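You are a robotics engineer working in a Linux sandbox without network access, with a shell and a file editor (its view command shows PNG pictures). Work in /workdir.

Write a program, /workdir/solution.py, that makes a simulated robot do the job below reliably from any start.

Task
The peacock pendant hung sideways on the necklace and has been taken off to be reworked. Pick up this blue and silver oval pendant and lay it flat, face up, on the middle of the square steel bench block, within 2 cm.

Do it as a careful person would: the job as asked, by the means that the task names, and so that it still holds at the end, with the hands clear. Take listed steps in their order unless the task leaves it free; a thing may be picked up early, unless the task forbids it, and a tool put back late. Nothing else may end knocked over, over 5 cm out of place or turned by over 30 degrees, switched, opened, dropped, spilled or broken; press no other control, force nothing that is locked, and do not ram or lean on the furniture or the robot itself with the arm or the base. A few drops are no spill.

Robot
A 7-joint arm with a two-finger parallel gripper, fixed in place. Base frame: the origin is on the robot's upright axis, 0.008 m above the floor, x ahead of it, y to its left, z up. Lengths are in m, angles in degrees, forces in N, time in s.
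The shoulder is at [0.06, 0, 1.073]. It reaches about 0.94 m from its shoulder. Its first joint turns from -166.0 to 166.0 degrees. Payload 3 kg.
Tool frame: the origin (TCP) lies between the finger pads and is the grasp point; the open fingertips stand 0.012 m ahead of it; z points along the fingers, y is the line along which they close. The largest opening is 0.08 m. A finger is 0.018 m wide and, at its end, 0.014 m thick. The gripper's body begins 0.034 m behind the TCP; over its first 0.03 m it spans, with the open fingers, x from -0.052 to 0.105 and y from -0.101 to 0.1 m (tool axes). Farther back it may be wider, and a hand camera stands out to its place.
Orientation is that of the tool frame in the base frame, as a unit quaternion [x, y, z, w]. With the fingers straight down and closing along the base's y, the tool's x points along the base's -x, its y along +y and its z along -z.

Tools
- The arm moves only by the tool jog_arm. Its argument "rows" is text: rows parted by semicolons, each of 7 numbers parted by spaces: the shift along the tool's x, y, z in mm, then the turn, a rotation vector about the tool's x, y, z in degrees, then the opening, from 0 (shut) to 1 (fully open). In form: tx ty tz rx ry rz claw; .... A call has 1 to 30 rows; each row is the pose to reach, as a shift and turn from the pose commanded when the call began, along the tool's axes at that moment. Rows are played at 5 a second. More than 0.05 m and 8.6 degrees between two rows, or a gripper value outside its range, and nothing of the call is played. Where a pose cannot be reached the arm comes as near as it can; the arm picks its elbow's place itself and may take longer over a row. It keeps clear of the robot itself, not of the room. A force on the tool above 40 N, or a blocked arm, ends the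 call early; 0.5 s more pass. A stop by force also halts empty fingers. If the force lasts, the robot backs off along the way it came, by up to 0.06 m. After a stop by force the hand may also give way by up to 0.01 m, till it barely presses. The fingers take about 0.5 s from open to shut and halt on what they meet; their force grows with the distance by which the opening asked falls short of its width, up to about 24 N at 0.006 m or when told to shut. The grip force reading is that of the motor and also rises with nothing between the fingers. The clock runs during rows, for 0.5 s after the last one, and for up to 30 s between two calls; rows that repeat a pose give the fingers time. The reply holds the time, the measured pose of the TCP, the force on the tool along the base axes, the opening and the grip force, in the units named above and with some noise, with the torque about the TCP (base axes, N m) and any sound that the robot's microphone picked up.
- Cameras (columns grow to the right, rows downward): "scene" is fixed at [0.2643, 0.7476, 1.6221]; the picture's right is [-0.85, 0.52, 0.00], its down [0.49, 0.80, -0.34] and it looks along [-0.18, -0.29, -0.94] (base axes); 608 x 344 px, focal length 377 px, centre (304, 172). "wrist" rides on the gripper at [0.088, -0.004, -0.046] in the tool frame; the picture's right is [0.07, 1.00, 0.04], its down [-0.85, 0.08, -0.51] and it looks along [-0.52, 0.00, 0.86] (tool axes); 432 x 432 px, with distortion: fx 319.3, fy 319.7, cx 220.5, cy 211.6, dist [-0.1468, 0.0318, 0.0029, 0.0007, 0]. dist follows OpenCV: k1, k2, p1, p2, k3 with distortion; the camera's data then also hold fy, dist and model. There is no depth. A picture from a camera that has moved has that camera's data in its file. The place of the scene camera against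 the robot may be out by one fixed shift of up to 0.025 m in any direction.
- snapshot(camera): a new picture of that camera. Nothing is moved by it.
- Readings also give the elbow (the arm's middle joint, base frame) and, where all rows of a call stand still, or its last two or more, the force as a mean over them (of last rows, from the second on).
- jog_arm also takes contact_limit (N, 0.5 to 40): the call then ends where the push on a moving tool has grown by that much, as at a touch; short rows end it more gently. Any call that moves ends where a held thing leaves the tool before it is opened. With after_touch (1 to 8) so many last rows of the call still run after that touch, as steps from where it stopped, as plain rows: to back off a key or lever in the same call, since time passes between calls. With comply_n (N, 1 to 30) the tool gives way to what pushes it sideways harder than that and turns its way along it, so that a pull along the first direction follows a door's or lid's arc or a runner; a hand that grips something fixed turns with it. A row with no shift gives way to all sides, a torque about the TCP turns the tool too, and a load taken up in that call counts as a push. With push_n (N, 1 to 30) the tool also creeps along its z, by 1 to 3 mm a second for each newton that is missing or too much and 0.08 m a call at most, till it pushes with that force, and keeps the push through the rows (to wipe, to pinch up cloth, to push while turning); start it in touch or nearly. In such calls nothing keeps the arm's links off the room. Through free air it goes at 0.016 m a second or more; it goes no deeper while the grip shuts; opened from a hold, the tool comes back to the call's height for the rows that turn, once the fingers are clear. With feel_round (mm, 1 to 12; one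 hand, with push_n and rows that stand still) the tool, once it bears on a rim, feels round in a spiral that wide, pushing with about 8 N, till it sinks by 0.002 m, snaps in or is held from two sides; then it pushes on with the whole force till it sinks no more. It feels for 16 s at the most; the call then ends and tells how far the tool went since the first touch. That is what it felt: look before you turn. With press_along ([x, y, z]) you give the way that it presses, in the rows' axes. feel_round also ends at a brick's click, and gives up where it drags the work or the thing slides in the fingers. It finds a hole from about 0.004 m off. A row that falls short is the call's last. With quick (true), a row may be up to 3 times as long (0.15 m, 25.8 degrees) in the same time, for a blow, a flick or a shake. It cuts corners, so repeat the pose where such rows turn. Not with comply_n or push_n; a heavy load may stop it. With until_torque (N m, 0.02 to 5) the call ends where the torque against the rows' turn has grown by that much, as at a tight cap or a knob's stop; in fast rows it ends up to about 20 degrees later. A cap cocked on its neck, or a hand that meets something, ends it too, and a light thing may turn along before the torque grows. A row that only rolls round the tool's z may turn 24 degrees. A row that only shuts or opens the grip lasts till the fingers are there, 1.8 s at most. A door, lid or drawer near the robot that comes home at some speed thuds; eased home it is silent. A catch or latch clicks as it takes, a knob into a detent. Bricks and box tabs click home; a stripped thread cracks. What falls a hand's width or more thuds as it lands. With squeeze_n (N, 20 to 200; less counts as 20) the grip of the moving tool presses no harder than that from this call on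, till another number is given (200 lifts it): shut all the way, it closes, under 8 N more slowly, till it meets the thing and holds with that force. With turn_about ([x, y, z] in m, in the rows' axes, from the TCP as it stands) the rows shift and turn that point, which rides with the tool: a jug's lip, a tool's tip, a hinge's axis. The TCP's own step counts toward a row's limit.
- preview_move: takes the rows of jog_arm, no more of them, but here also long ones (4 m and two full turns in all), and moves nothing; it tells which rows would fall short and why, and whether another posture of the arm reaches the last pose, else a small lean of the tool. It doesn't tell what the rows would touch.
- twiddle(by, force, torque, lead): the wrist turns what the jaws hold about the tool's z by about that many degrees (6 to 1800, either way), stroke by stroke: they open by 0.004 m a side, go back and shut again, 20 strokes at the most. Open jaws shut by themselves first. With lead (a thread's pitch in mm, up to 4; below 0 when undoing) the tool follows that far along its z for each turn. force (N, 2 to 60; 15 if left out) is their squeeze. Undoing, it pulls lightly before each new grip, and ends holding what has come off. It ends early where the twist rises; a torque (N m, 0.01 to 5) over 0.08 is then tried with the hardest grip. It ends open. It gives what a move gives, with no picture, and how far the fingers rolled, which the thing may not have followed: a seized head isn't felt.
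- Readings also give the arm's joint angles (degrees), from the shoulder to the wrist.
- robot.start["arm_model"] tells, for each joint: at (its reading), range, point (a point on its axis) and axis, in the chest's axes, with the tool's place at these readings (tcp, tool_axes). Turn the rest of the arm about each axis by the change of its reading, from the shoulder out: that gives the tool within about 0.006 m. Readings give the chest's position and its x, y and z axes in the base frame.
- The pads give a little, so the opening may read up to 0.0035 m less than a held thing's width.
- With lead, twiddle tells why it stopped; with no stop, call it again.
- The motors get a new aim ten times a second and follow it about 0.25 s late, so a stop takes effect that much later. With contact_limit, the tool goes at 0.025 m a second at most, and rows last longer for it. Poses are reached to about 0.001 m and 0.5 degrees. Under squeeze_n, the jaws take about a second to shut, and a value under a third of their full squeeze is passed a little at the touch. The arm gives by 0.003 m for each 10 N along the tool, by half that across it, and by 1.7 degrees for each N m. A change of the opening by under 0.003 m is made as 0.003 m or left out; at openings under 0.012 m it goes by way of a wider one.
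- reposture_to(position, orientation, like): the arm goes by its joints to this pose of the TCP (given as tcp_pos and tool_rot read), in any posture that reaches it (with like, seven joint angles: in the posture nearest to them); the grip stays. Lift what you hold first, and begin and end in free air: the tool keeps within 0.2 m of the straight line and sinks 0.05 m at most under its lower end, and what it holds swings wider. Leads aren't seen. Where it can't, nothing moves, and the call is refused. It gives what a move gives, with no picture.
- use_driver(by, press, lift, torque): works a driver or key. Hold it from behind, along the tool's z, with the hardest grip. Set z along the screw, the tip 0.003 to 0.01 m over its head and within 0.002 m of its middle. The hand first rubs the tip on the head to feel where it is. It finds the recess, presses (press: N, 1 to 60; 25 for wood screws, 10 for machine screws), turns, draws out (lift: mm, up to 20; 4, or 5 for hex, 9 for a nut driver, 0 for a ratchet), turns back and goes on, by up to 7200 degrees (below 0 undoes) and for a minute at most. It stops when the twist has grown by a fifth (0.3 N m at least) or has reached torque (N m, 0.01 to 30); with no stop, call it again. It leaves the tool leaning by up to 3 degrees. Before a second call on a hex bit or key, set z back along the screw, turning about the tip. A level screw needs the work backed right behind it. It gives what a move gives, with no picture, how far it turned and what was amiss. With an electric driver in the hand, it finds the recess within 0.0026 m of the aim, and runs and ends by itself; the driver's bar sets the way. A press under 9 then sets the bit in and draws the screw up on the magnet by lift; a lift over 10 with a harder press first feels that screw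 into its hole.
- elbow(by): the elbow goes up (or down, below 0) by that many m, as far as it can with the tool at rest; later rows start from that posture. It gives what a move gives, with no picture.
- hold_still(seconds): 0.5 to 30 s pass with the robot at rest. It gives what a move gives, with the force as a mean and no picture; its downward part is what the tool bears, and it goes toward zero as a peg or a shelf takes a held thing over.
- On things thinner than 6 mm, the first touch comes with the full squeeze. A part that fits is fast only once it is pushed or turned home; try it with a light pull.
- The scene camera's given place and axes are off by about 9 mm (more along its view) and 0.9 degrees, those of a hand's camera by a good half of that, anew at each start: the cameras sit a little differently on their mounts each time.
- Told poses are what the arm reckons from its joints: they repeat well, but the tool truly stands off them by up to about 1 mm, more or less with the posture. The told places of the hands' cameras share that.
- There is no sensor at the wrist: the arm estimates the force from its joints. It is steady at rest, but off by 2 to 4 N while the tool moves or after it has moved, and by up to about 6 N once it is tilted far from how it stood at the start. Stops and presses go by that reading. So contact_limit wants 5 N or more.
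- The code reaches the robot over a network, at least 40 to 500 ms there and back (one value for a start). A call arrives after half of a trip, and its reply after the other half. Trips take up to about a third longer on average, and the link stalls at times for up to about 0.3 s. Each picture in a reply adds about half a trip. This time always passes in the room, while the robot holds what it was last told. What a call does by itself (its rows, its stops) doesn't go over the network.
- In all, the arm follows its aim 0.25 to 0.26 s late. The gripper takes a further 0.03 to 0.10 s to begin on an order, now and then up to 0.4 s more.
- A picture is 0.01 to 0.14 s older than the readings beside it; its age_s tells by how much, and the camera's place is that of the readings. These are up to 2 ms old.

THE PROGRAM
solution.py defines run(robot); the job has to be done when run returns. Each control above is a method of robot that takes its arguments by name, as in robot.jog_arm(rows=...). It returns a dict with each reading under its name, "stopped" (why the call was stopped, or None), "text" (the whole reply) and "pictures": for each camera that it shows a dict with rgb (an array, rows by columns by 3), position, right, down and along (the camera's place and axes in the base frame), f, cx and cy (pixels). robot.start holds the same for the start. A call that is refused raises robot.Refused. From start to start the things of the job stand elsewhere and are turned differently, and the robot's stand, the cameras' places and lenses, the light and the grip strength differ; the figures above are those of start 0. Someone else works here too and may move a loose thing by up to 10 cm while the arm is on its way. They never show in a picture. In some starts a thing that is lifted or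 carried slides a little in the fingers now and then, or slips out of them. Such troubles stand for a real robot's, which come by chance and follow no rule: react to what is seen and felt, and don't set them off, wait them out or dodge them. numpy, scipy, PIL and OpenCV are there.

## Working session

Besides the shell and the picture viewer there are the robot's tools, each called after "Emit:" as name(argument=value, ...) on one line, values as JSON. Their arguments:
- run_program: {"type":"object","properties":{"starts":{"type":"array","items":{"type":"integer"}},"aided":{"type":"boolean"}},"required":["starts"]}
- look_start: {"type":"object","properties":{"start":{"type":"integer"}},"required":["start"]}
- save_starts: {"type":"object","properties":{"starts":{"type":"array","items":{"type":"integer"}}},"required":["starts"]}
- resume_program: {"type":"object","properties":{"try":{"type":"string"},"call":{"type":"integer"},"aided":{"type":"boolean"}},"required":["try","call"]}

Start 0 reads:
time: 0.0
tcp_pos: [-0.1132, 0.4974, 1.0439]
tool_rot: [0.0, 1.0, 0.0, 0.0]
ft_force: [0.0, 0.0, 0.0]
wrist_torque: [0.0, 0.0, 0.0]
gripper_width: 0.0801
gripper_force: 0.1
joint angles: [83.6, -2.1, 25.5, 125.0, 1.1, 56.9, 108.4]
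elbow: [0.032, 0.067, 1.3909]
chest position: [-0.0, -0.0001, 1.0729]
chest axes: [[1.0, -0.0004, 0.0], [0.0004, 1.0, 0.0], [0.0, 0.0, 1.0]]
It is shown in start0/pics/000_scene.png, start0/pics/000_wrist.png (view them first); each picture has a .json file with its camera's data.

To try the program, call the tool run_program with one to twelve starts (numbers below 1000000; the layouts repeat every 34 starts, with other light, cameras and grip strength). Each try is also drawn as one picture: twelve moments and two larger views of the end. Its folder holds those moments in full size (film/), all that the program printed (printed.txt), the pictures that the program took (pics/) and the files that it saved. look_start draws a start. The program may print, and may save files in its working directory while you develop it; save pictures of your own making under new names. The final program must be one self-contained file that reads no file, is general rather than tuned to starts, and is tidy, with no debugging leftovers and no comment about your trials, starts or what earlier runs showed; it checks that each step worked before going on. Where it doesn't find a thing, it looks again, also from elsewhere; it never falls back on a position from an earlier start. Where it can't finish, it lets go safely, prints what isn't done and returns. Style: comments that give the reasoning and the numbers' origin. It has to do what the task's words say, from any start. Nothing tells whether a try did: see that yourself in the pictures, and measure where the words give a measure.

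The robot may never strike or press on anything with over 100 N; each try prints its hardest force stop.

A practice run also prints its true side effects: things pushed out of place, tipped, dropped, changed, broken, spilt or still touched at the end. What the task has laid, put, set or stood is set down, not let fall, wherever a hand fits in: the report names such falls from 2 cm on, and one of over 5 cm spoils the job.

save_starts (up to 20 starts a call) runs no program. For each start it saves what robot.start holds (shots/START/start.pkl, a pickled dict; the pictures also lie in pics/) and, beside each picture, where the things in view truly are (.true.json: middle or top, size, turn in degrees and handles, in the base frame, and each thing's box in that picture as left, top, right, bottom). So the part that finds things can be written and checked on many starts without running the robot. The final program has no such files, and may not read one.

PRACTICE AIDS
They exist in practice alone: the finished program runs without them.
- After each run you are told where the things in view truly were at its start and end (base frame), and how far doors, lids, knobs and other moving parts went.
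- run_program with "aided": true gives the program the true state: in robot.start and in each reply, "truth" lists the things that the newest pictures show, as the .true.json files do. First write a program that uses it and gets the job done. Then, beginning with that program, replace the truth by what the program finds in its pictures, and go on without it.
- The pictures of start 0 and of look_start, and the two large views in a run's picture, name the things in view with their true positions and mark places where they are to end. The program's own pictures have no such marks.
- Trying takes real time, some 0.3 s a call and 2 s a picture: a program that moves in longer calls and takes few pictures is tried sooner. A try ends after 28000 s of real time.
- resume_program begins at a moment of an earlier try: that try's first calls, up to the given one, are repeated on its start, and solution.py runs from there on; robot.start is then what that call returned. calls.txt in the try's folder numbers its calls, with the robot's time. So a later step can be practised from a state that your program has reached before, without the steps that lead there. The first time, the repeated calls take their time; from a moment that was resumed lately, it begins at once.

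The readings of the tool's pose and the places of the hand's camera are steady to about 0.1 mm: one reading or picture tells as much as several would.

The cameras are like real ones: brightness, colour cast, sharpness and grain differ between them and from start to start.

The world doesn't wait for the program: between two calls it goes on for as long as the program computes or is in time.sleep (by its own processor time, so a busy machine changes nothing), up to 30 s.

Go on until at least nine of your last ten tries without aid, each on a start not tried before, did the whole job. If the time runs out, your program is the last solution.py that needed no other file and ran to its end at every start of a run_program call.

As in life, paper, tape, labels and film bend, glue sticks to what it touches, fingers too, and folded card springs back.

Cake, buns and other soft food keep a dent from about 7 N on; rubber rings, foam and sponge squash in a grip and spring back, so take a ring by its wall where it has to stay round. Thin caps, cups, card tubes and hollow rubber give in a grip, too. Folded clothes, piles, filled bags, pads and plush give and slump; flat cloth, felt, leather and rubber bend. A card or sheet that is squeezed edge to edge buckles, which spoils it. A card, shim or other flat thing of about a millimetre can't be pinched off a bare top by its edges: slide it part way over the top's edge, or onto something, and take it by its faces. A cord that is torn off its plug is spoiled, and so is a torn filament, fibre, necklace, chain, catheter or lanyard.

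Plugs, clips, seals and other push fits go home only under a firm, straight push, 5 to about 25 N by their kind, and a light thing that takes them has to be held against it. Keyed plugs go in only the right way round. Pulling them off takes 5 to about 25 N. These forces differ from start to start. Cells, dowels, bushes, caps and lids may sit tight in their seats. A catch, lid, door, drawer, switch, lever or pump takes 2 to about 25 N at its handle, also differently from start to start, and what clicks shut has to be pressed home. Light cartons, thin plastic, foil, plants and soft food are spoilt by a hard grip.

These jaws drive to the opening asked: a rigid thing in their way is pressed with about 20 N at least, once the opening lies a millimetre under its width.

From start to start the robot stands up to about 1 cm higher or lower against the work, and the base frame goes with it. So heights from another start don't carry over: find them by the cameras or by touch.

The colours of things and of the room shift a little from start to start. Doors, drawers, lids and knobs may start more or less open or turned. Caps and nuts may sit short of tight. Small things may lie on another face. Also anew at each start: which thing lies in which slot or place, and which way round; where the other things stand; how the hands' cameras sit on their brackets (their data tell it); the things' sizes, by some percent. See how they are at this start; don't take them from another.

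```bash
cd /workdir; ls -laR . | head -50; cat start0/pics/*.json
```

```text
.:
total 16
drwxr-xr-x  4 agent agent 4096 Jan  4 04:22 .
drwxr-xr-x 22 root  root  4096 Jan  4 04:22 ..
drwxr-xr-x  2 agent agent 4096 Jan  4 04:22 pics
drwxr-xr-x  3 agent agent 4096 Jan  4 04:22 start0

./pics:
total 8
drwxr-xr-x 2 agent agent 4096 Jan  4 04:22 .
drwxr-xr-x 4 agent agent 4096 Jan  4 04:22 ..

./start0:
total 12
drwxr-xr-x 3 agent agent 4096 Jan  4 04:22 .
drwxr-xr-x 4 agent agent 4096 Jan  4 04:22 ..
drwxr-xr-x 2 agent agent 4096 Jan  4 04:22 pics

./start0/pics:
total 512
drwxr-xr-x 2 agent agent   4096 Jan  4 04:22 .
drwxr-xr-x 3 agent agent   4096 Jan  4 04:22 ..
-rw-r--r-- 1 agent agent    197 Jan  1  1970 000_scene.json
-rw-r--r-- 1 agent agent 271014 Jan  1  1970 000_scene.png
-rw-r--r-- 1 agent agent    277 Jan  1  1970 000_wrist.json
-rw-r--r-- 1 agent agent 233087 Jan  1  1970 000_wrist.png
{"position": [0.2643, 0.7476, 1.6221], "right": [-0.8541, 0.5202, 0.0], "down": [0.4888, 0.8026, -0.3419], "along": [-0.1779, -0.292, -0.9397], "f": 377.4, "cx": 304.0, "cy": 172.0, "age_s": 0.036}{"position": [-0.2016, 0.4944, 1.0903], "right": [-0.0693, 0.9969, -0.0377], "down": [0.8541, 0.0788, 0.514], "along": [0.5154, 0.0034, -0.8569], "f": 319.3, "cx": 220.5, "cy": 211.6, "fy": 319.7, "dist": [-0.1468, 0.0318, 0.0029, 0.0007, 0], "model": "radial", "age_s": 0.042}
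```

View /workdir/start0/pics/000_scene.png

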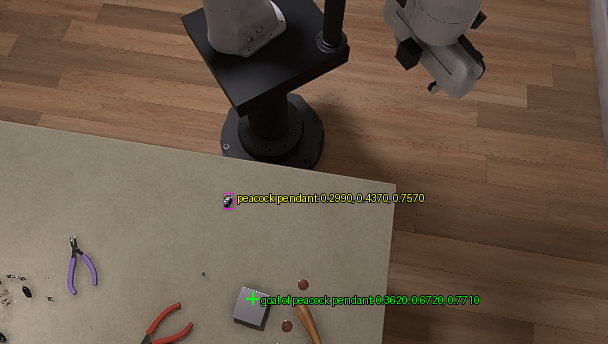

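View /workdir/start0/pics/000_wrist.png

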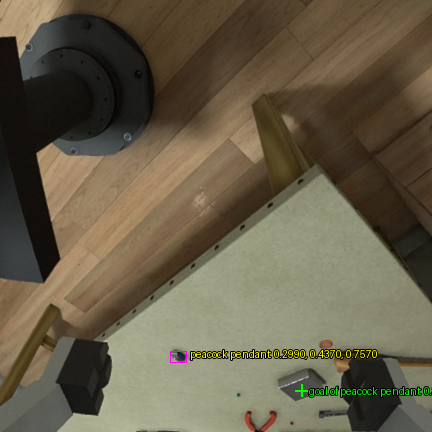

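Emit:
save_starts(starts=[0,1,2,3,4,5,6,7,8,9,10,11,12,13,14,15,16,17,18,19])

```text
shots/0: start.pkl, pics/000_scene.true.json, pics/000_wrist.true.json
shots/1: start.pkl, pics/000_scene.true.json, pics/000_wrist.true.json
shots/2: start.pkl, pics/000_scene.true.json, pics/000_wrist.true.json
shots/3: start.pkl, pics/000_scene.true.json, pics/000_wrist.true.json
shots/4: start.pkl, pics/000_scene.true.json, pics/000_wrist.true.json
shots/5: start.pkl, pics/000_scene.true.json, pics/000_wrist.true.json
shots/6: start.pkl, pics/000_scene.true.json, pics/000_wrist.true.json
shots/7: start.pkl, pics/000_scene.true.json, pics/000_wrist.true.json
shots/8: start.pkl, pics/000_scene.true.json, pics/000_wrist.true.json
shots/9: start.pkl, pics/000_scene.true.json, pics/000_wrist.true.json
shots/10: start.pkl, pics/000_scene.true.json, pics/000_wrist.true.json
shots/11: start.pkl, pics/000_scene.true.json, pics/000_wrist.true.json
shots/12: start.pkl, pics/000_scene.true.json, pics/000_wrist.true.json
shots/13: start.pkl, pics/000_scene.true.json, pics/000_wrist.true.json
shots/14: start.pkl, pics/000_scene.true.json, pics/000_wrist.true.json
shots/15: start.pkl, pics/000_scene.true.json, pics/000_wrist.true.json
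shots/16: start.pkl, pics/000_scene.true.json, pics/000_wrist.true.json
shots/17: start.pkl, pics/000_scene.true.json, pics/000_wrist.true.json
shots/18: start.pkl, pics/000_scene.true.json, pics/000_wrist.true.json
shots/19: start.pkl, pics/000_scene.true.json, pics/000_wrist.true.json
```

```bash
cd /workdir; ls -R shots | head -30; cat shots/0/pics/*.true.json; nproc; free -g; python -V; pip list 2>/dev/null
```

```text
shots:
0
1
10
11
12
13
14
15
16
17
18
19
2
3
4
5
6
7
8
9

shots/0:
pics
start.pkl

shots/0/pics:
000_scene.json
000_scene.png
000_scene.true.json
{"time_s": 0.0, "things": [{"name": "peacock pendant", "centre": [0.299, 0.437, 0.757], "size": [0.022, 0.038, 0.011], "yaw": 134.0, "tilt": 0, "foot_top_z": [0.752, 0.763], "box": [223, 193, 233, 208]}, {"name": "bench block face", "top": [0.362, 0.672, 0.771], "size": [0.056, 0.056], "yaw": -54.0}]}{"time_s": 0.0, "things": [{"name": "peacock pendant", "centre": [0.299, 0.437, 0.757], "size": [0.022, 0.038, 0.011], "yaw": 134.0, "tilt": 0, "foot_top_z": [0.752, 0.763], "box": [170, 351, 186, 362]}, {"name": "bench block face", "top": [0.362, 0.672, 0.771], "size": [0.056, 0.056], "yaw": -54.0}]}2
               total        used        free      shared  buff/cache   available
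Mem:               3           0           3           0           0           3
Swap:              0           0           0
Python 3.13.15
```

Emit:
save_starts(starts=[20,21,22,23,24,25,26,27,28,29,30,31,32,33,34,35,36,37,38,39])

```text
shots/20: start.pkl, pics/000_scene.true.json, pics/000_wrist.true.json
shots/21: start.pkl, pics/000_scene.true.json, pics/000_wrist.true.json
shots/22: start.pkl, pics/000_scene.true.json, pics/000_wrist.true.json
shots/23: start.pkl, pics/000_scene.true.json, pics/000_wrist.true.json
shots/24: start.pkl, pics/000_scene.true.json, pics/000_wrist.true.json
shots/25: start.pkl, pics/000_scene.true.json, pics/000_wrist.true.json
shots/26: start.pkl, pics/000_scene.true.json, pics/000_wrist.true.json
shots/27: start.pkl, pics/000_scene.true.json, pics/000_wrist.true.json
shots/28: start.pkl, pics/000_scene.true.json, pics/000_wrist.true.json
shots/29: start.pkl, pics/000_scene.true.json, pics/000_wrist.true.json
shots/30: start.pkl, pics/000_scene.true.json, pics/000_wrist.true.json
shots/31: start.pkl, pics/000_scene.true.json, pics/000_wrist.true.json
shots/32: start.pkl, pics/000_scene.true.json, pics/000_wrist.true.json
shots/33: start.pkl, pics/000_scene.true.json, pics/000_wrist.true.json
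shots/34: start.pkl, pics/000_scene.true.json, pics/000_wrist.true.json
shots/35: start.pkl, pics/000_scene.true.json, pics/000_wrist.true.json
shots/36: start.pkl, pics/000_scene.true.json, pics/000_wrist.true.json
shots/37: start.pkl, pics/000_scene.true.json, pics/000_wrist.true.json
shots/38: start.pkl, pics/000_scene.true.json, pics/000_wrist.true.json
shots/39: start.pkl, pics/000_scene.true.json, pics/000_wrist.true.json
```

```bash
cd /workdir; cat > show.py <<'E'
import pickle,json,numpy as np,cv2,scipy
print(cv2.__version__,np.__version__,scipy.__version__)
s=pickle.load(open('shots/0/start.pkl','rb'))
for k,v in s.items():
    if k=='pictures':
        for c,p in v.items(): print(c,{a:(b if a!='rgb' else b.shape) for a,b in p.items()})
    else: print(k,repr(v))
for i in range(40):
    s=pickle.load(open(f'shots/{i}/start.pkl','rb'))
    t=json.load(open(f'shots/{i}/pics/000_scene.true.json'))
    print(i,s['tcp_pos'],s['tool_rot'],s['pictures']['scene']['position'],[ (x['name'][:5],x.get('centre',x.get('top')),x['size'],x['yaw'],x.get('tilt')) for x in t['things']])
E
python show.py
```

```text
4.12.0 2.3.5 1.16.1
stopped None
text 'time: 0.0\ntcp_pos: [-0.1132, 0.4974, 1.0439]\ntool_rot: [0.0, 1.0, 0.0, 0.0]\nft_force: [0.0, 0.0, 0.0]\nwrist_torque: [0.0, 0.0, 0.0]\ngripper_width: 0.0801\ngripper_force: 0.1\njoint angles: [83.6, -2.1, 25.5, 125.0, 1.1, 56.9, 108.4]\nelbow: [0.032, 0.067, 1.3909]\nchest position: [-0.0, -0.0001, 1.0729]\nchest axes: [[1.0, -0.0004, 0.0], [0.0004, 1.0, 0.0], [0.0, 0.0, 1.0]]'
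time 0.0
tcp_pos [-0.1132, 0.4974, 1.0439]
tool_rot [0.0, 1.0, 0.0, 0.0]
ft_force [0.0, 0.0, 0.0]
wrist_torque [0.0, 0.0, 0.0]
gripper_width 0.0801
gripper_force 0.1
joint angles [83.6, -2.1, 25.5, 125.0, 1.1, 56.9, 108.4]
elbow [0.032, 0.067, 1.3909]
chest position [-0.0, -0.0001, 1.0729]
chest axes [[1.0, -0.0004, 0.0], [0.0004, 1.0, 0.0], [0.0, 0.0, 1.0]]
scene {'position': array([0.2643, 0.7476, 1.6221]), 'right': array([-0.8541,  0.5202,  0.    ]), 'down': array([ 0.4888,  0.8026, -0.3419]), 'along': array([-0.1779, -0.292 , -0.9397]), 'f': 377.4, 'cx': 304.0, 'cy': 172.0, 'age_s': 0.036, 'rgb': (344, 608, 3)}
wrist {'position': array([-0.2016,  0.4944,  1.0903]), 'right': array([-0.0693,  0.9969, -0.0377]), 'down': array([0.8541, 0.0788, 0.514 ]), 'along': array([ 0.5154,  0.0034, -0.8569]), 'f': 319.3, 'cx': 220.5, 'cy': 211.6, 'fy': 319.7, 'dist': array([-0.1468,  0.0318,  0.0029,  0.0007,  0.    ]), 'model': 'radial', 'age_s': 0.042, 'rgb': (432, 432, 3)}
arm_model {'at': [83.56, -2.08, 25.47, 124.97, 1.06, 56.93, 108.42], 'range': [[-164.0, 164.0], [-99.0, 99.0], [-164.0, 164.0], [6.0, 174.0], [-164.0, 164.0], [-33.0, 179.0], [-209.0, 119.0]], 'point': [[0.06, 0.0, 0.0], [0.06, 0.0, 0.0], [0.0587, -0.0114, 0.3158], [0.0318, 0.0665, 0.3185], [-0.0856, 0.414, 0.178], [-0.0856, 0.414, 0.178], [-0.1134, 0.4975, 0.071]], 'axis': [[0.0, 0.0, 1.0], [-0.9937, 0.1122, 0.0], [-0.0041, -0.0361, 0.9993], [-0.9453, -0.3258, -0.0156], [-0.2649, 0.7949, -0.5458], [-0.9487, -0.3163, -0.0002], [0.0002, -0.0002, -1.0]], 'slides': [False, False, False, False, False, False, False], 'tcp': [-0.1134, 0.4974, -0.029], 'tool_axes': [[-1.0, -0.0003, -0.0002], [-0.0003, 1.0, -0.0002], [0.0002, -0.0002, -1.0]]}
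0 [-0.1132, 0.4974, 1.0439] [0.0, 1.0, 0.0, 0.0] [0.2643 0.7476 1.6221] [('peaco', [0.299, 0.437, 0.757], [0.022, 0.038, 0.011], 134.0, 0), ('bench', [0.362, 0.672, 0.771], [0.056, 0.056], -54.0, None)]
1 [0.0693, 0.474, 1.0295] [0.0, 1.0, 0.0, 0.0] [0.5402 0.4345 1.6152] [('peaco', [0.464, 0.375, 0.772], [0.022, 0.038, 0.011], -101.0, 0), ('bench', [0.433, 0.654, 0.785], [0.056, 0.056], -62.0, None), ('coppe', [0.335, 0.65, 0.767], [0.024, 0.024, 0.001], -97.0, 0)]
2 [0.0208, 0.4824, 1.0216] [0.0, 1.0, 0.0, 0.0] [0.2546 0.569  1.6359] [('peaco', [0.164, 0.454, 0.766], [0.022, 0.038, 0.011], -142.0, 0), ('bench', [0.314, 0.704, 0.779], [0.056, 0.056], -56.0, None), ('coppe', [0.224, 0.769, 0.761], [0.027, 0.027, 0.001], -67.0, 0), ('steel', [0.314, 0.704, 0.77], [0.064, 0.064, 0.019], -50.0, 0)]
3 [0.0673, 0.3836, 1.033] [0.0, 1.0, 0.001, 0.0] [0.4057 0.5895 1.5913] [('peaco', [0.418, 0.46, 0.772], [0.022, 0.038, 0.011], -73.0, 0), ('bench', [0.375, 0.656, 0.785], [0.056, 0.056], -52.0, None), ('turqu', [0.384, 0.546, 0.77], [0.008, 0.008, 0.008], 12.0, 0)]
4 [-0.0485, 0.4076, 0.9686] [0.0, 1.0, 0.0, 0.0] [0.4441 0.9143 1.9112] [('peaco', [0.204, 0.528, 0.769], [0.022, 0.038, 0.011], 176.0, 0), ('bench', [0.391, 0.723, 0.782], [0.056, 0.056], -37.0, None)]Traceback (most recent call last):
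  File "/workdir/show.py", line 11, in <module>
    print(i,s['tcp_pos'],s['tool_rot'],s['pictures']['scene']['position'],[ (x['name'][:5],x.get('centre',x.get('top')),x['size'],x['yaw'],x.get('tilt')) for x in t['things']])
                                                                                                                        ~^^^^^^^^
KeyError: 'size'
```

```bash
cd /workdir; cat > show.py <<'E'
import pickle,json,numpy as np,cv2,scipy
for i in range(40):
    s=pickle.load(open(f'shots/{i}/start.pkl','rb'))
    t=json.load(open(f'shots/{i}/pics/000_scene.true.json'))
    p=s['pictures']['scene']
    print(i,s['tcp_pos'],p['position'],p['f'],p['rgb'].shape,[ (x['name'],x.get('centre',x.get('top')),x.get('size'),x.get('yaw'),x.get('tilt')) for x in t['things']])
ims=[pickle.load(open(f'shots/{i}/start.pkl','rb'))['pictures']['scene']['rgb'] for i in range(40)]
for k in range(0,40,9):
    W=np.zeros((344*3,608*3,3),np.uint8)
    for j,im in enumerate(ims[k:k+9]):
        im=im.copy();cv2.putText(im,str(k+j),(5,25),0,0.8,(255,255,0),2)
        W[j//3*344:j//3*344+344,j%3*608:j%3*608+608]=im
    cv2.imwrite(f'/tmp/m{k}.png',W[...,::-1])
E
python show.py
```

```text
0 [-0.1132, 0.4974, 1.0439] [0.2643 0.7476 1.6221] 377.4 (344, 608, 3) [('peacock pendant', [0.299, 0.437, 0.757], [0.022, 0.038, 0.011], 134.0, 0), ('bench block face', [0.362, 0.672, 0.771], [0.056, 0.056], -54.0, None)]
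1 [0.0693, 0.474, 1.0295] [0.5402 0.4345 1.6152] 472.6 (344, 608, 3) [('peacock pendant', [0.464, 0.375, 0.772], [0.022, 0.038, 0.011], -101.0, 0), ('bench block face', [0.433, 0.654, 0.785], [0.056, 0.056], -62.0, None), ('copper disc', [0.335, 0.65, 0.767], [0.024, 0.024, 0.001], -97.0, 0)]
2 [0.0208, 0.4824, 1.0216] [0.2546 0.569  1.6359] 340.3 (344, 608, 3) [('peacock pendant', [0.164, 0.454, 0.766], [0.022, 0.038, 0.011], -142.0, 0), ('bench block face', [0.314, 0.704, 0.779], [0.056, 0.056], -56.0, None), ('copper disc', [0.224, 0.769, 0.761], [0.027, 0.027, 0.001], -67.0, 0), ('steel bench block', [0.314, 0.704, 0.77], [0.064, 0.064, 0.019], -50.0, 0)]
3 [0.0673, 0.3836, 1.033] [0.4057 0.5895 1.5913] 402.2 (344, 608, 3) [('peacock pendant', [0.418, 0.46, 0.772], [0.022, 0.038, 0.011], -73.0, 0), ('bench block face', [0.375, 0.656, 0.785], [0.056, 0.056], -52.0, None), ('turquoise bead', [0.384, 0.546, 0.77], [0.008, 0.008, 0.008], 12.0, 0)]
4 [-0.0485, 0.4076, 0.9686] [0.4441 0.9143 1.9112] 472.6 (344, 608, 3) [('peacock pendant', [0.204, 0.528, 0.769], [0.022, 0.038, 0.011], 176.0, 0), ('bench block face', [0.391, 0.723, 0.782], [0.056, 0.056], -37.0, None)]
5 [0.439, 0.3476, 0.9789] [0.0878 0.5137 1.5945] 408.6 (344, 608, 3) [('peacock pendant', [0.06, 0.604, 0.762], [0.022, 0.038, 0.011], -99.0, 0), ('bench block face', [0.259, 0.69, 0.775], [0.056, 0.056], -45.0, None), ('chain-nose pliers', [0.512, 0.4, 0.76], [0.138, 0.022, 0.009], -47.0, 0), ('chain-nose pliers handle', [0.533, 0.43, 0.761], None, None, None), ('flat-nose pliers', [0.452, 0.565, 0.76], [0.14, 0.023, 0.009], 17.0, 0), ('stone bead link', [0.652, 0.38, 0.76], [0.022, 0.008, 0.008], 140.0, 10), ('wire-wrapped silk bead', [0.652, 0.412, 0.761], [0.036, 0.011, 0.01], -78.0, 1), ('stone bead link',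 [0.675, 0.361, 0.76], [0.022, 0.008, 0.008], -40.0, 6), ('flat-nose pliers handle', [0.434, 0.596, 0.761], None, None, None), ('stone bead link', [0.671, 0.454, 0.76], [0.022, 0.008, 0.008], 89.0, 0), ('wire-wrapped silk bead', [0.706, 0.356, 0.761], [0.035, 0.012, 0.011], -41.0, 0), ('round pendant blank', [0.697, 0.286, 0.757], [0.02, 0.02, 0.002], -40.0, 180), ('small clear bag', [0.705, 0.422, 0.757], None, None, None), ('stone bead link', [0.734, 0.351, 0.76], [0.022, 0.008, 0.008], -136.0, 0), ('wire-wrapped silk bead', [0.701, 0.502, 0.761], [0.038, 0.011, 0.01], -59.0, 3), ('wire-wrapped silk bead', [0.758, 0.362, 0.761], [0.037, 0.012, 0.011], 11.0, 1)]
6 [0.2408, 0.4544, 0.975] [0.3493 0.7114 1.5836] 377.5 (344, 608, 3) [('peacock pendant', [0.411, 0.458, 0.759], [0.022, 0.038, 0.011], -122.0, 0), ('bench block face', [0.308, 0.745, 0.773], [0.056, 0.056], -36.0, None), ('copper disc', [0.226, 0.723, 0.754], [0.026, 0.026, 0.001], 20.0, 0), ('steel bench block', [0.308, 0.745, 0.763], [0.064, 0.064, 0.019], -30.0, 0), ('turquoise bead', [0.414, 0.693, 0.758], [0.008, 0.008, 0.008], -20.0, 0), ('flat-nose pliers', [0.511, 0.657, 0.758], [0.148, 0.024, 0.009], -11.0, 0), ('chain-nose pliers', [0.602, 0.483, 0.758], [0.136, 0.022, 0.008], -29.0, 0), ('carnelian bead', [0.464, 0.734, 0.758], [0.008, 0.008, 0.008], -95.0, 0), ('flat-nose pliers handle', [0.51, 0.695, 0.759], None, None, None), ('copper disc', [0.239, 0.826, 0.754], [0.026, 0.026, 0.001], -59.0, 0), ('chain-nose pliers handle', [0.611, 0.517, 0.758], None, None, None)]
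7 [-0.0633, 0.3995, 1.049] [0.3173 0.478  1.6852] 472.6 (344, 608, 3) [('peacock pendant', [0.321, 0.624, 0.775], [0.022, 0.038, 0.011], 43.0, 0), ('bench block face', [0.485, 0.621, 0.788], [0.056, 0.056], -34.0, None)]
8 [-0.1925, 0.3632, 1.0342] [0.1171 0.7487 1.6316] 416.6 (344, 608, 3) [('peacock pendant', [0.071, 0.612, 0.761], [0.022, 0.038, 0.011], -64.0, 0), ('bench block face', [0.269, 0.713, 0.774], [0.056, 0.056], -35.0, None)]
9 [0.3727, 0.3106, 1.058] [0.5215 0.4058 1.568 ] 472.6 (344, 608, 3) [('peacock pendant', [0.115, 0.652, 0.771], [0.022, 0.038, 0.011], -123.0, 0), ('bench block face', [0.419, 0.686, 0.784], [0.056, 0.056], -49.0, None), ('chain-nose pliers', [0.663, 0.385, 0.77], [0.149, 0.024, 0.009], -33.0, 0), ('flat-nose pliers', [0.592, 0.55, 0.769], [0.134, 0.022, 0.008], -29.0, 0), ('chain-nose pliers handle', [0.677, 0.422, 0.77], None, None, None)]
10 [0.4415, 0.3247, 1.0266] [0.0962 0.6608 1.611 ] 444.5 (344, 608, 3) [('peacock pendant', [0.068, 0.484, 0.769], [0.022, 0.038, 0.011], 158.0, 0), ('bench block face', [0.252, 0.695, 0.782], [0.056, 0.056], -58.0, None), ('chain-nose pliers', [0.548, 0.366, 0.767], [0.148, 0.024, 0.009], -57.0, 0), ('chain-nose pliers handle', [0.575, 0.394, 0.768], None, None, None), ('stone bead link', [0.602, 0.377, 0.767], [0.022, 0.008, 0.008], 160.0, 10), ('wire-wrapped silk bead', [0.645, 0.426, 0.768], [0.036, 0.011, 0.01], -78.0, 1), ('stone bead link', [0.669, 0.374, 0.767], [0.022, 0.008, 0.008], -40.0, 4), ('flat-nose pliers', [0.44, 0.589, 0.767], [0.146, 0.024, 0.009], 72.0, 0), ('stone bead link', [0.637, 0.482, 0.767], [0.022, 0.008, 0.008], 109.0, 0), ('round pendant blank', [0.691, 0.3, 0.764], [0.019, 0.019, 0.002], 140.0, 180), ('wire-wrapped silk bead', [0.699, 0.37, 0.768], [0.035, 0.012, 0.011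], -41.0, 0), ('lobster clasp', [0.687, 0.428, 0.764], [0.015, 0.008, 0.003], -148.0, 0), ('flat-nose pliers handle', [0.402, 0.593, 0.768], None, None, None), ('small clear bag', [0.698, 0.435, 0.764], None, None, None), ('stone bead link', [0.727, 0.365, 0.767], [0.022, 0.008, 0.008], -135.0, 0), ('wire-wrapped silk bead', [0.7, 0.492, 0.768], [0.038, 0.011, 0.01], -46.0, 3)]
11 [0.4093, 0.3166, 0.9881] [0.1069 0.6672 1.5339] 469.9 (344, 608, 3) [('peacock pendant', [0.221, 0.687, 0.762], [0.022, 0.038, 0.011], -147.0, 0), ('bench block face', [0.466, 0.651, 0.775], [0.056, 0.056], -62.0, None), ('flat-nose pliers', [0.559, 0.473, 0.761], [0.146, 0.024, 0.009], -5.0, 0), ('flat-nose pliers handle', [0.554, 0.511, 0.761], None, None, None), ('steel bench block', [0.466, 0.651, 0.766], [0.064, 0.064, 0.019], -56.0, 0), ('copper disc', [0.367, 0.649, 0.757], [0.025, 0.025, 0.001], -56.0, 0), ('carnelian bead', [0.623, 0.588, 0.76], [0.008, 0.008, 0.008], -17.0, 0), ('chain-nose pliers', [0.756, 0.331, 0.76], [0.132, 0.021, 0.008], -92.0, 0), ('chain-nose pliers handle', [0.79, 0.337, 0.76], None, None, None)]
12 [-0.1458, 0.5333, 0.9539] [0.1929 0.7822 1.6338] 387.8 (344, 608, 3) [('peacock pendant', [0.268, 0.39, 0.759], [0.022, 0.038, 0.011], -30.0, 0), ('bench block face', [0.301, 0.674, 0.772], [0.056, 0.056], -60.0, None)]
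13 [-0.0458, 0.3761, 0.9765] [0.3499 0.5884 1.6268] 376.6 (344, 608, 3) [('peacock pendant', [0.294, 0.568, 0.768], [0.022, 0.038, 0.011], -170.0, 0), ('bench block face', [0.365, 0.701, 0.782], [0.056, 0.056], -40.0, None)]
14 [0.4814, 0.0646, 1.029] [0.5836 0.512  1.6148] 472.2 (344, 608, 3) [('peacock pendant', [0.467, 0.279, 0.764], [0.022, 0.038, 0.011], 169.0, 0), ('bench block face', [0.432, 0.612, 0.777], [0.056, 0.056], -56.0, None), ('stone bead link', [0.738, 0.223, 0.762], [0.022, 0.008, 0.008], 126.0, 10), ('chain-nose pliers', [0.654, 0.293, 0.762], [0.134, 0.022, 0.008], -107.0, 0), ('chain-nose pliers handle', [0.689, 0.29, 0.763], None, None, None), ('round pendant blank', [0.808, 0.127, 0.759], [0.02, 0.02, 0.002], -51.0, 0), ('stone bead link', [0.801, 0.204, 0.762], [0.022, 0.008, 0.008], -51.0, 4), ('wire-wrapped silk bead', [0.787, 0.259, 0.763], [0.036, 0.011, 0.01], -89.0, 1)]
15 [-0.1411, 0.5159, 0.9855] [0.2352 0.7888 1.6114] 434.9 (344, 608, 3) [('peacock pendant', [0.18, 0.553, 0.773], [0.022, 0.038, 0.011], 39.0, 0), ('bench block face', [0.376, 0.667, 0.786], [0.056, 0.056], -48.0, None)]
16 [0.2494, 0.3394, 1.0445] [0.3298 0.3947 1.6207] 466.6 (344, 608, 3) [('peacock pendant', [0.394, 0.417, 0.769], [0.022, 0.038, 0.011], -180.0, 0), ('bench block face', [0.266, 0.711, 0.782], [0.056, 0.056], -47.0, None), ('flat-nose pliers', [0.387, 0.608, 0.768], [0.141, 0.023, 0.009], 36.0, 0), ('flat-nose pliers handle', [0.359, 0.633, 0.768], None, None, None), ('chain-nose pliers', [0.562, 0.487, 0.768], [0.148, 0.024, 0.009], -50.0, 0)]
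17 [-0.0477, 0.4399, 0.9909] [0.1044 0.4733 1.6737] 472.6 (344, 608, 3) [('peacock pendant', [0.191, 0.363, 0.767], [0.022, 0.038, 0.011], -70.0, 0), ('bench block face', [0.291, 0.693, 0.781], [0.056, 0.056], -59.0, None), ('copper disc', [0.147, 0.726, 0.762], [0.025, 0.025, 0.001], -57.0, 0), ('copper disc', [0.18, 0.746, 0.762], [0.025, 0.025, 0.001], -89.0, 0)]
18 [0.1707, 0.5325, 0.9851] [0.4333 0.3499 1.586 ] 472.6 (344, 608, 3) [('peacock pendant', [0.301, 0.417, 0.758], [0.022, 0.038, 0.011], -54.0, 0), ('bench block face', [0.311, 0.696, 0.771], [0.056, 0.056], -21.0, None), ('copper disc', [0.189, 0.67, 0.753], [0.024, 0.024, 0.001], -19.0, 0), ('turquoise bead', [0.324, 0.587, 0.756], [0.008, 0.008, 0.008], 51.0, 0), ('steel bench block', [0.311, 0.696, 0.762], [0.064, 0.064, 0.019], -15.0, 0), ('copper disc', [0.222, 0.797, 0.753], [0.024, 0.024, 0.001], -98.0, 0), ('flat-nose pliers', [0.457, 0.625, 0.757], [0.13, 0.021, 0.008], -7.0, 0), ('carnelian bead', [0.382, 0.729, 0.756], [0.008, 0.008, 0.008], -79.0, 0), ('copper disc', [0.33, 0.772, 0.753], [0.024, 0.024, 0.001], -56.0, 0), ('flat-nose pliers handle', [0.453, 0.658, 0.757], None, None, None), ('chasing hammer', [0.14, 0.861, 0.765], [0.252, 0.059, 0.029], 38.0, 9), ('digital caliper', [0.346, 0.865, 0.757], [0.174, 0.048, 0.009], -60.0, 0)]
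19 [0.0017, 0.4087, 0.961] [0.1887 0.4877 1.5868] 472.6 (344, 608, 3) [('peacock pendant', [0.1, 0.607, 0.76], [0.022, 0.038, 0.011], 95.0, 0), ('bench block face', [0.276, 0.702, 0.774], [0.056, 0.056], -52.0, None), ('copper disc', [0.187, 0.711, 0.755], [0.027, 0.027, 0.001], -57.0, 0), ('copper disc', [0.205, 0.738, 0.755], [0.027, 0.027, 0.001], 13.0, 0), ('steel bench block', [0.276, 0.702, 0.764], [0.064, 0.064, 0.019], -46.0, 0)]
20 [0.2378, 0.3961, 0.991] [0.1848 0.5667 1.6071] 472.6 (344, 608, 3) [('peacock pendant', [0.137, 0.526, 0.762], [0.022, 0.038, 0.011], -57.0, 0), ('bench block face', [0.254, 0.708, 0.776], [0.056, 0.056], -34.0, None), ('turquoise bead', [0.313, 0.595, 0.761], [0.008, 0.008, 0.008], 54.0, 0), ('flat-nose pliers', [0.432, 0.575, 0.761], [0.137, 0.022, 0.009], 50.0, 0), ('flat-nose pliers handle', [0.401, 0.592, 0.761], None, None, None), ('chain-nose pliers', [0.517, 0.486, 0.761], [0.13, 0.021, 0.008], -46.0, 0), ('steel bench block', [0.254, 0.708, 0.766], [0.064, 0.064, 0.019], -28.0, 0), ('chain-nose pliers handle', [0.536, 0.514, 0.761], None, None, None), ('copper disc', [0.136, 0.751, 0.757], [0.025, 0.025, 0.001], -71.0, 0), ('stone bead link', [0.612, 0.413, 0.761], [0.022, 0.008, 0.008], 91.0, 0), ('copper disc', [0.195, 0.77, 0.757], [0.025, 0.025, 0.001], -37.0, 0)]
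21 [-0.031, 0.4093, 0.9908] [0.0709 0.4424 1.6122] 472.6 (344, 608, 3) [('peacock pendant', [0.309, 0.616, 0.766], [0.022, 0.038, 0.011], 67.0, 0), ('bench block face', [0.386, 0.679, 0.78], [0.056, 0.056], -60.0, None)]
22 [0.0896, 0.5264, 0.9557] [0.3854 0.5091 1.6209] 472.6 (344, 608, 3) [('peacock pendant', [0.082, 0.564, 0.767], [0.022, 0.038, 0.011], -40.0, 0), ('bench block face', [0.362, 0.716, 0.78], [0.056, 0.056], -39.0, None), ('copper disc', [0.258, 0.734, 0.762], [0.026, 0.026, 0.001], -54.0, 0), ('copper disc', [0.261, 0.781, 0.762], [0.026, 0.026, 0.001], -84.0, 0), ('turquoise bead', [0.394, 0.623, 0.765], [0.008, 0.008, 0.008], 3.0, 0), ('steel bench block', [0.362, 0.716, 0.771], [0.064, 0.064, 0.019], -33.0, 0), ('flat-nose pliers', [0.479, 0.549, 0.765], [0.133, 0.022, 0.008], 11.0, 0), ('flat-nose pliers handle', [0.465, 0.581, 0.766], None, None, None), ('copper disc', [0.409, 0.763, 0.762], [0.026, 0.026, 0.001], -5.0, 0), ('caliper slide', [0.38, 0.813, 0.768], None, None, None)]
23 [0.3134, 0.419, 1.0107] [0.4368 0.2626 1.579 ] 472.6 (344, 608, 3) [('peacock pendant', [0.396, 0.427, 0.769], [0.022, 0.038, 0.011], 71.0, 0), ('bench block face', [0.406, 0.694, 0.782], [0.056, 0.056], -61.0, None), ('turquoise bead', [0.432, 0.611, 0.767], [0.008, 0.008, 0.008], -28.0, 0), ('carnelian bead', [0.512, 0.616, 0.767], [0.008, 0.008, 0.008], -92.0, 0), ('steel bench block', [0.406, 0.694, 0.773], [0.064, 0.064, 0.019], -55.0, 0), ('flat-nose pliers handle', [0.577, 0.546, 0.768], None, None, None), ('flat-nose pliers', [0.605, 0.528, 0.767], [0.128, 0.021, 0.008], 44.0, 0), ('copper disc', [0.323, 0.73, 0.764], [0.027, 0.027, 0.001], -22.0, 0), ('copper disc', [0.362, 0.746, 0.764], [0.027, 0.027, 0.001], 4.0, 0), ('chain-nose pliers', [0.658, 0.415, 0.768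], [0.146, 0.024, 0.009], -98.0, 0), ('copper disc', [0.377, 0.777, 0.764], [0.027, 0.027, 0.001], -78.0, 0)]
24 [0.1267, 0.3936, 1.0492] [0.3202 0.6009 1.6137] 433.4 (344, 608, 3) [('peacock pendant', [0.458, 0.385, 0.775], [0.022, 0.038, 0.011], -142.0, 0), ('bench block face', [0.417, 0.677, 0.789], [0.056, 0.056], -53.0, None)]
25 [0.2896, 0.4001, 1.028] [0.3343 0.5166 1.5903] 398.2 (344, 608, 3) [('peacock pendant', [0.461, 0.384, 0.772], [0.022, 0.038, 0.011], -21.0, 0), ('bench block face', [0.373, 0.617, 0.785], [0.056, 0.056], -34.0, None), ('steel bench block', [0.373, 0.617, 0.775], [0.064, 0.064, 0.019], -28.0, 0), ('flat-nose pliers handle', [0.506, 0.486, 0.77], None, None, None), ('turquoise bead', [0.447, 0.576, 0.77], [0.008, 0.008, 0.008], 34.0, 0), ('flat-nose pliers', [0.539, 0.477, 0.77], [0.129, 0.021, 0.008], 62.0, 0), ('copper disc', [0.268, 0.675, 0.767], [0.023, 0.023, 0.001], -102.0, 0), ('chain-nose pliers', [0.617, 0.302, 0.77], [0.14, 0.023, 0.009], -10.0, 0), ('copper disc', [0.392, 0.707, 0.767], [0.023, 0.023, 0.001], -66.0, 0), ('chain-nose pliers handle', [0.615, 0.338, 0.77], None, None, None), ('carnelian bead', [0.499, 0.67, 0.77], [0.008, 0.008, 0.008], -68.0, 0)]
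26 [0.2457, 0.398, 1.0355] [0.3911 0.5057 1.6645] 472.6 (344, 608, 3) [('peacock pendant', [0.339, 0.35, 0.776], [0.022, 0.038, 0.011], -98.0, 0), ('bench block face', [0.331, 0.719, 0.789], [0.056, 0.056], -57.0, None), ('turquoise bead', [0.39, 0.578, 0.774], [0.008, 0.008, 0.008], 13.0, 0), ('flat-nose pliers', [0.524, 0.558, 0.774], [0.138, 0.022, 0.009], 45.0, 0), ('flat-nose pliers handle', [0.494, 0.577, 0.774], None, None, None), ('copper disc', [0.24, 0.703, 0.771], [0.027, 0.027, 0.001], 9.0, 0), ('steel bench block', [0.331, 0.719, 0.779], [0.064, 0.064, 0.019], -51.0, 0)]
27 [-0.047, 0.4077, 0.9758] [0.4093 0.5647 1.5986] 445.6 (344, 608, 3) [('peacock pendant', [0.119, 0.574, 0.756], [0.022, 0.038, 0.011], 42.0, 0), ('bench block face', [0.377, 0.704, 0.769], [0.056, 0.056], -37.0, None)]
28 [0.1052, 0.4465, 0.9685] [0.4016 0.679  1.5336] 472.6 (344, 608, 3) [('peacock pendant', [0.18, 0.641, 0.767], [0.022, 0.038, 0.011], 111.0, 0), ('bench block face', [0.33, 0.668, 0.78], [0.056, 0.056], -40.0, None), ('steel bench block', [0.33, 0.668, 0.77], [0.064, 0.064, 0.019], -34.0, 0), ('copper disc', [0.28, 0.722, 0.762], [0.024, 0.024, 0.001], -23.0, 0), ('copper disc', [0.256, 0.782, 0.762], [0.024, 0.024, 0.001], -7.0, 0), ('copper disc', [0.341, 0.729, 0.762], [0.024, 0.024, 0.001], -86.0, 0), ('flat-nose pliers handle', [0.473, 0.521, 0.766], None, None, None)]
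29 [0.4322, 0.22, 1.0381] [0.3984 0.5955 1.948 ] 472.6 (344, 608, 3) [('peacock pendant', [0.559, 0.33, 0.771], [0.022, 0.038, 0.011], 56.0, 0), ('bench block face', [0.432, 0.632, 0.785], [0.056, 0.056], -57.0, None), ('flat-nose pliers', [0.555, 0.45, 0.77], [0.137, 0.022, 0.009], 16.0, 0), ('flat-nose pliers handle', [0.538, 0.481, 0.77], None, None, None), ('chain-nose pliers', [0.677, 0.356, 0.77], [0.138, 0.022, 0.009], -95.0, 0), ('stone bead link', [0.745, 0.209, 0.77], [0.022, 0.008, 0.008], 156.0, 10), ('chain-nose pliers handle', [0.712, 0.361, 0.77], None, None, None), ('stone bead link', [0.758, 0.372, 0.77], [0.022, 0.008, 0.008], 99.0, 0)]
30 [0.0658, 0.4973, 1.0445] [0.4037 0.3102 1.5984] 472.6 (344, 608, 3) [('peacock pendant', [0.161, 0.494, 0.769], [0.022, 0.038, 0.011], 22.0, 0), ('bench block face', [0.415, 0.616, 0.782], [0.056, 0.056], -58.0, None), ('copper disc', [0.305, 0.695, 0.764], [0.027, 0.027, 0.001], -102.0, 0)]
31 [0.4011, 0.2732, 0.9957] [0.1183 0.6616 1.5499] 402.4 (344, 608, 3) [('peacock pendant', [0.153, 0.642, 0.756], [0.022, 0.038, 0.011], -115.0, 0), ('bench block face', [0.367, 0.647, 0.77], [0.056, 0.056], -49.0, None), ('chain-nose pliers', [0.65, 0.295, 0.755], [0.143, 0.023, 0.009], -84.0, 0), ('flat-nose pliers', [0.592, 0.499, 0.755], [0.145, 0.024, 0.009], 52.0, 0), ('chain-nose pliers handle', [0.685, 0.307, 0.755], None, None, None), ('flat-nose pliers handle', [0.558, 0.515, 0.755], None, None, None), ('stone bead link', [0.743, 0.297, 0.755], [0.022, 0.008, 0.008], 135.0, 10), ('stone bead link', [0.73, 0.372, 0.755], [0.022, 0.008, 0.008], 52.0, 0), ('wire-wrapped silk bead', [0.746, 0.329, 0.756], [0.036, 0.011, 0.01], -83.0, 1), ('stone bead link', [0.764, 0.275, 0.755], [0.022, 0.008, 0.008], -45.0, 6), ('steel bench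 block', [0.367, 0.647, 0.76], [0.064, 0.064, 0.019], -43.0, 0)]
32 [0.1745, 0.4655, 1.0161] [0.4838 0.2255 1.6192] 472.6 (344, 608, 3) [('peacock pendant', [0.397, 0.28, 0.77], [0.022, 0.038, 0.011], 13.0, 0), ('bench block face', [0.394, 0.634, 0.784], [0.056, 0.056], -57.0, None), ('copper disc', [0.309, 0.624, 0.765], [0.027, 0.027, 0.001], -40.0, 0), ('turquoise bead', [0.412, 0.525, 0.768], [0.008, 0.008, 0.008], -16.0, 0), ('steel bench block', [0.394, 0.634, 0.774], [0.064, 0.064, 0.019], -51.0, 0), ('copper disc', [0.344, 0.744, 0.765], [0.027, 0.027, 0.001], -13.0, 0), ('copper disc', [0.386, 0.719, 0.765], [0.027, 0.027, 0.001], -50.0, 0)]
33 [0.4072, 0.3844, 0.9732] [0.2817 0.3356 1.5649] 472.6 (344, 608, 3) [('peacock pendant', [0.261, 0.579, 0.757], [0.022, 0.038, 0.011], -112.0, 0), ('bench block face', [0.351, 0.683, 0.77], [0.056, 0.056], -23.0, None), ('flat-nose pliers', [0.55, 0.542, 0.756], [0.13, 0.021, 0.008], 45.0, 0), ('flat-nose pliers handle', [0.521, 0.559, 0.756], None, None, None), ('turquoise bead', [0.382, 0.592, 0.755], [0.008, 0.008, 0.008], -16.0, 0), ('chain-nose pliers', [0.626, 0.369, 0.756], [0.136, 0.022, 0.008], -77.0, 0), ('chain-nose pliers handle', [0.658, 0.384, 0.756], None, None, None), ('steel bench block', [0.351, 0.683, 0.761], [0.064, 0.064, 0.019], -17.0, 0), ('wire-wrapped silk bead', [0.74, 0.381, 0.757], [0.036, 0.011, 0.01], -80.0, 1), ('stone bead link', [0.739, 0.349, 0.756], [0.022, 0.008, 0.008], 138.0, 10), ('copper disc', [0.225, 0.666, 0.752], [0.025, 0.025, 0.001], -58.0, 0), ('stone bead link', [0.745, 0.435, 0.756], [0.022, 0.008, 0.008], 87.0, 0), ('stone bead link', [0.579, 0.697, 0.76], [0.022, 0.008, 0.008], -63.0, 0), ('stone bead link', [0.762, 0.329, 0.756], [0.022, 0.008, 0.008], -42.0, 6), ('stone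 bead link', [0.594, 0.702, 0.76], [0.022, 0.008, 0.008], -88.0, 0), ('turquoise bead', [0.621, 0.694, 0.76], [0.01, 0.01, 0.01], 115.0, 0)]
34 [0.0087, 0.4377, 0.9482] [0.345  0.7046 1.5815] 375.5 (344, 608, 3) [('peacock pendant', [0.299, 0.437, 0.757], [0.022, 0.038, 0.011], 134.0, 0), ('bench block face', [0.362, 0.672, 0.771], [0.056, 0.056], -54.0, None), ('copper disc', [0.246, 0.691, 0.752], [0.024, 0.024, 0.001], -66.0, 0)]
35 [0.3962, 0.2803, 1.0199] [0.5179 0.7681 1.9095] 472.6 (344, 608, 3) [('peacock pendant', [0.464, 0.375, 0.772], [0.022, 0.038, 0.011], -101.0, 0), ('bench block face', [0.432, 0.654, 0.785], [0.056, 0.056], -62.0, None), ('flat-nose pliers', [0.543, 0.472, 0.77], [0.138, 0.022, 0.009], 45.0, 0), ('chain-nose pliers', [0.651, 0.316, 0.77], [0.137, 0.022, 0.009], 5.0, 0), ('flat-nose pliers handle', [0.513, 0.491, 0.77], None, None, None), ('turquoise bead', [0.471, 0.511, 0.77], [0.008, 0.008, 0.008], 47.0, 0), ('chain-nose pliers handle', [0.64, 0.35, 0.77], None, None, None), ('stone bead link', [0.755, 0.294, 0.77], [0.022, 0.008, 0.008], 31.0, 0), ('steel bench block', [0.432, 0.654, 0.775], [0.064, 0.064, 0.019], -56.0, 0)]
36 [0.4364, 0.2977, 1.0548] [0.109  0.6583 1.6102] 422.6 (344, 608, 3) [('peacock pendant', [0.164, 0.454, 0.766], [0.022, 0.038, 0.011], -142.0, 0), ('bench block face', [0.314, 0.704, 0.779], [0.056, 0.056], -56.0, None), ('chain-nose pliers', [0.566, 0.43, 0.765], [0.135, 0.022, 0.008], -61.0, 0), ('chain-nose pliers handle', [0.593, 0.453, 0.765], None, None, None), ('flat-nose pliers', [0.488, 0.534, 0.765], [0.129, 0.021, 0.008], 84.0, 0), ('flat-nose pliers handle', [0.455, 0.529, 0.765], None, None, None), ('stone bead link', [0.688, 0.361, 0.765], [0.022, 0.008, 0.008], 136.0, 10), ('wire-wrapped silk bead',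 [0.689, 0.393, 0.766], [0.036, 0.011, 0.01], -82.0, 1), ('stone bead link', [0.71, 0.341, 0.765], [0.022, 0.008, 0.008], -44.0, 6), ('round pendant blank', [0.727, 0.265, 0.762], [0.02, 0.02, 0.002], 136.0, 180), ('stone bead link', [0.688, 0.455, 0.765], [0.022, 0.008, 0.008], 107.0, 0), ('wire-wrapped silk bead', [0.74, 0.334, 0.766], [0.035, 0.012, 0.011], -45.0, 0), ('small clear bag', [0.743, 0.399, 0.762], None, None, None), ('stone bead link', [0.767, 0.327, 0.765], [0.022, 0.008, 0.008], -139.0, 0)]
37 [0.1634, 0.3963, 1.0095] [0.4116 0.5126 1.5799] 472.6 (344, 608, 3) [('peacock pendant', [0.418, 0.46, 0.772], [0.022, 0.038, 0.011], -73.0, 0), ('bench block face', [0.375, 0.656, 0.785], [0.056, 0.056], -52.0, None), ('turquoise bead', [0.384, 0.546, 0.77], [0.008, 0.008, 0.008], 12.0, 0), ('steel bench block', [0.375, 0.656, 0.776], [0.064, 0.064, 0.019], -46.0, 0), ('copper disc', [0.29, 0.706, 0.767], [0.026, 0.026, 0.001], -25.0, 0), ('copper disc', [0.293, 0.739, 0.767], [0.026, 0.026, 0.001], -35.0, 0), ('flat-nose pliers', [0.536, 0.506, 0.771], [0.139, 0.023, 0.009], 20.0, 0), ('flat-nose pliers handle', [0.516, 0.536, 0.771], None, None, None)]
38 [0.2011, 0.3748, 0.9893] [0.2973 0.4488 1.6333] 472.6 (344, 608, 3) [('peacock pendant', [0.204, 0.528, 0.769], [0.022, 0.038, 0.011], 176.0, 0), ('bench block face', [0.391, 0.723, 0.782], [0.056, 0.056], -37.0, None), ('turquoise bead', [0.405, 0.611, 0.767], [0.008, 0.008, 0.008], 3.0, 0), ('copper disc', [0.317, 0.725, 0.764], [0.027, 0.027, 0.001], -67.0, 0)]
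39 [0.3846, 0.2964, 0.9869] [-0.0123  0.5765  1.5558] 432.1 (344, 608, 3) [('peacock pendant', [0.06, 0.604, 0.762], [0.022, 0.038, 0.011], -99.0, 0), ('bench block face', [0.259, 0.69, 0.775], [0.056, 0.056], -45.0, None), ('chain-nose pliers', [0.512, 0.4, 0.76], [0.138, 0.022, 0.009], -47.0, 0), ('chain-nose pliers handle', [0.533, 0.43, 0.761], None, None, None), ('flat-nose pliers', [0.452, 0.565, 0.76], [0.14, 0.023, 0.009], 17.0, 0), ('stone bead link', [0.652, 0.38, 0.76], [0.022, 0.008, 0.008], 140.0, 10), ('wire-wrapped silk bead', [0.652, 0.412, 0.761], [0.036, 0.011, 0.01], -78.0, 1), ('stone bead link', [0.675, 0.361, 0.76], [0.022, 0.008, 0.008], -40.0, 6), ('flat-nose pliers handle', [0.434, 0.596, 0.761], None, None, None), ('round pendant blank', [0.697, 0.286, 0.757], [0.02, 0.02, 0.002], -40.0, 180), ('stone bead link', [0.671, 0.454, 0.76], [0.022, 0.008, 0.008], 89.0, 0), ('wire-wrapped silk bead', [0.706, 0.356, 0.761], [0.035, 0.012, 0.011], -41.0, 0), ('small clear bag', [0.705, 0.422, 0.757], None, None, None), ('stone bead link', [0.734, 0.351, 0.76], [0.022, 0.008, 0.008], -136.0, 0), ('wire-wrapped silk bead', [0.758, 0.362, 0.761], [0.037, 0.012, 0.011], 11.0, 1)]
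```

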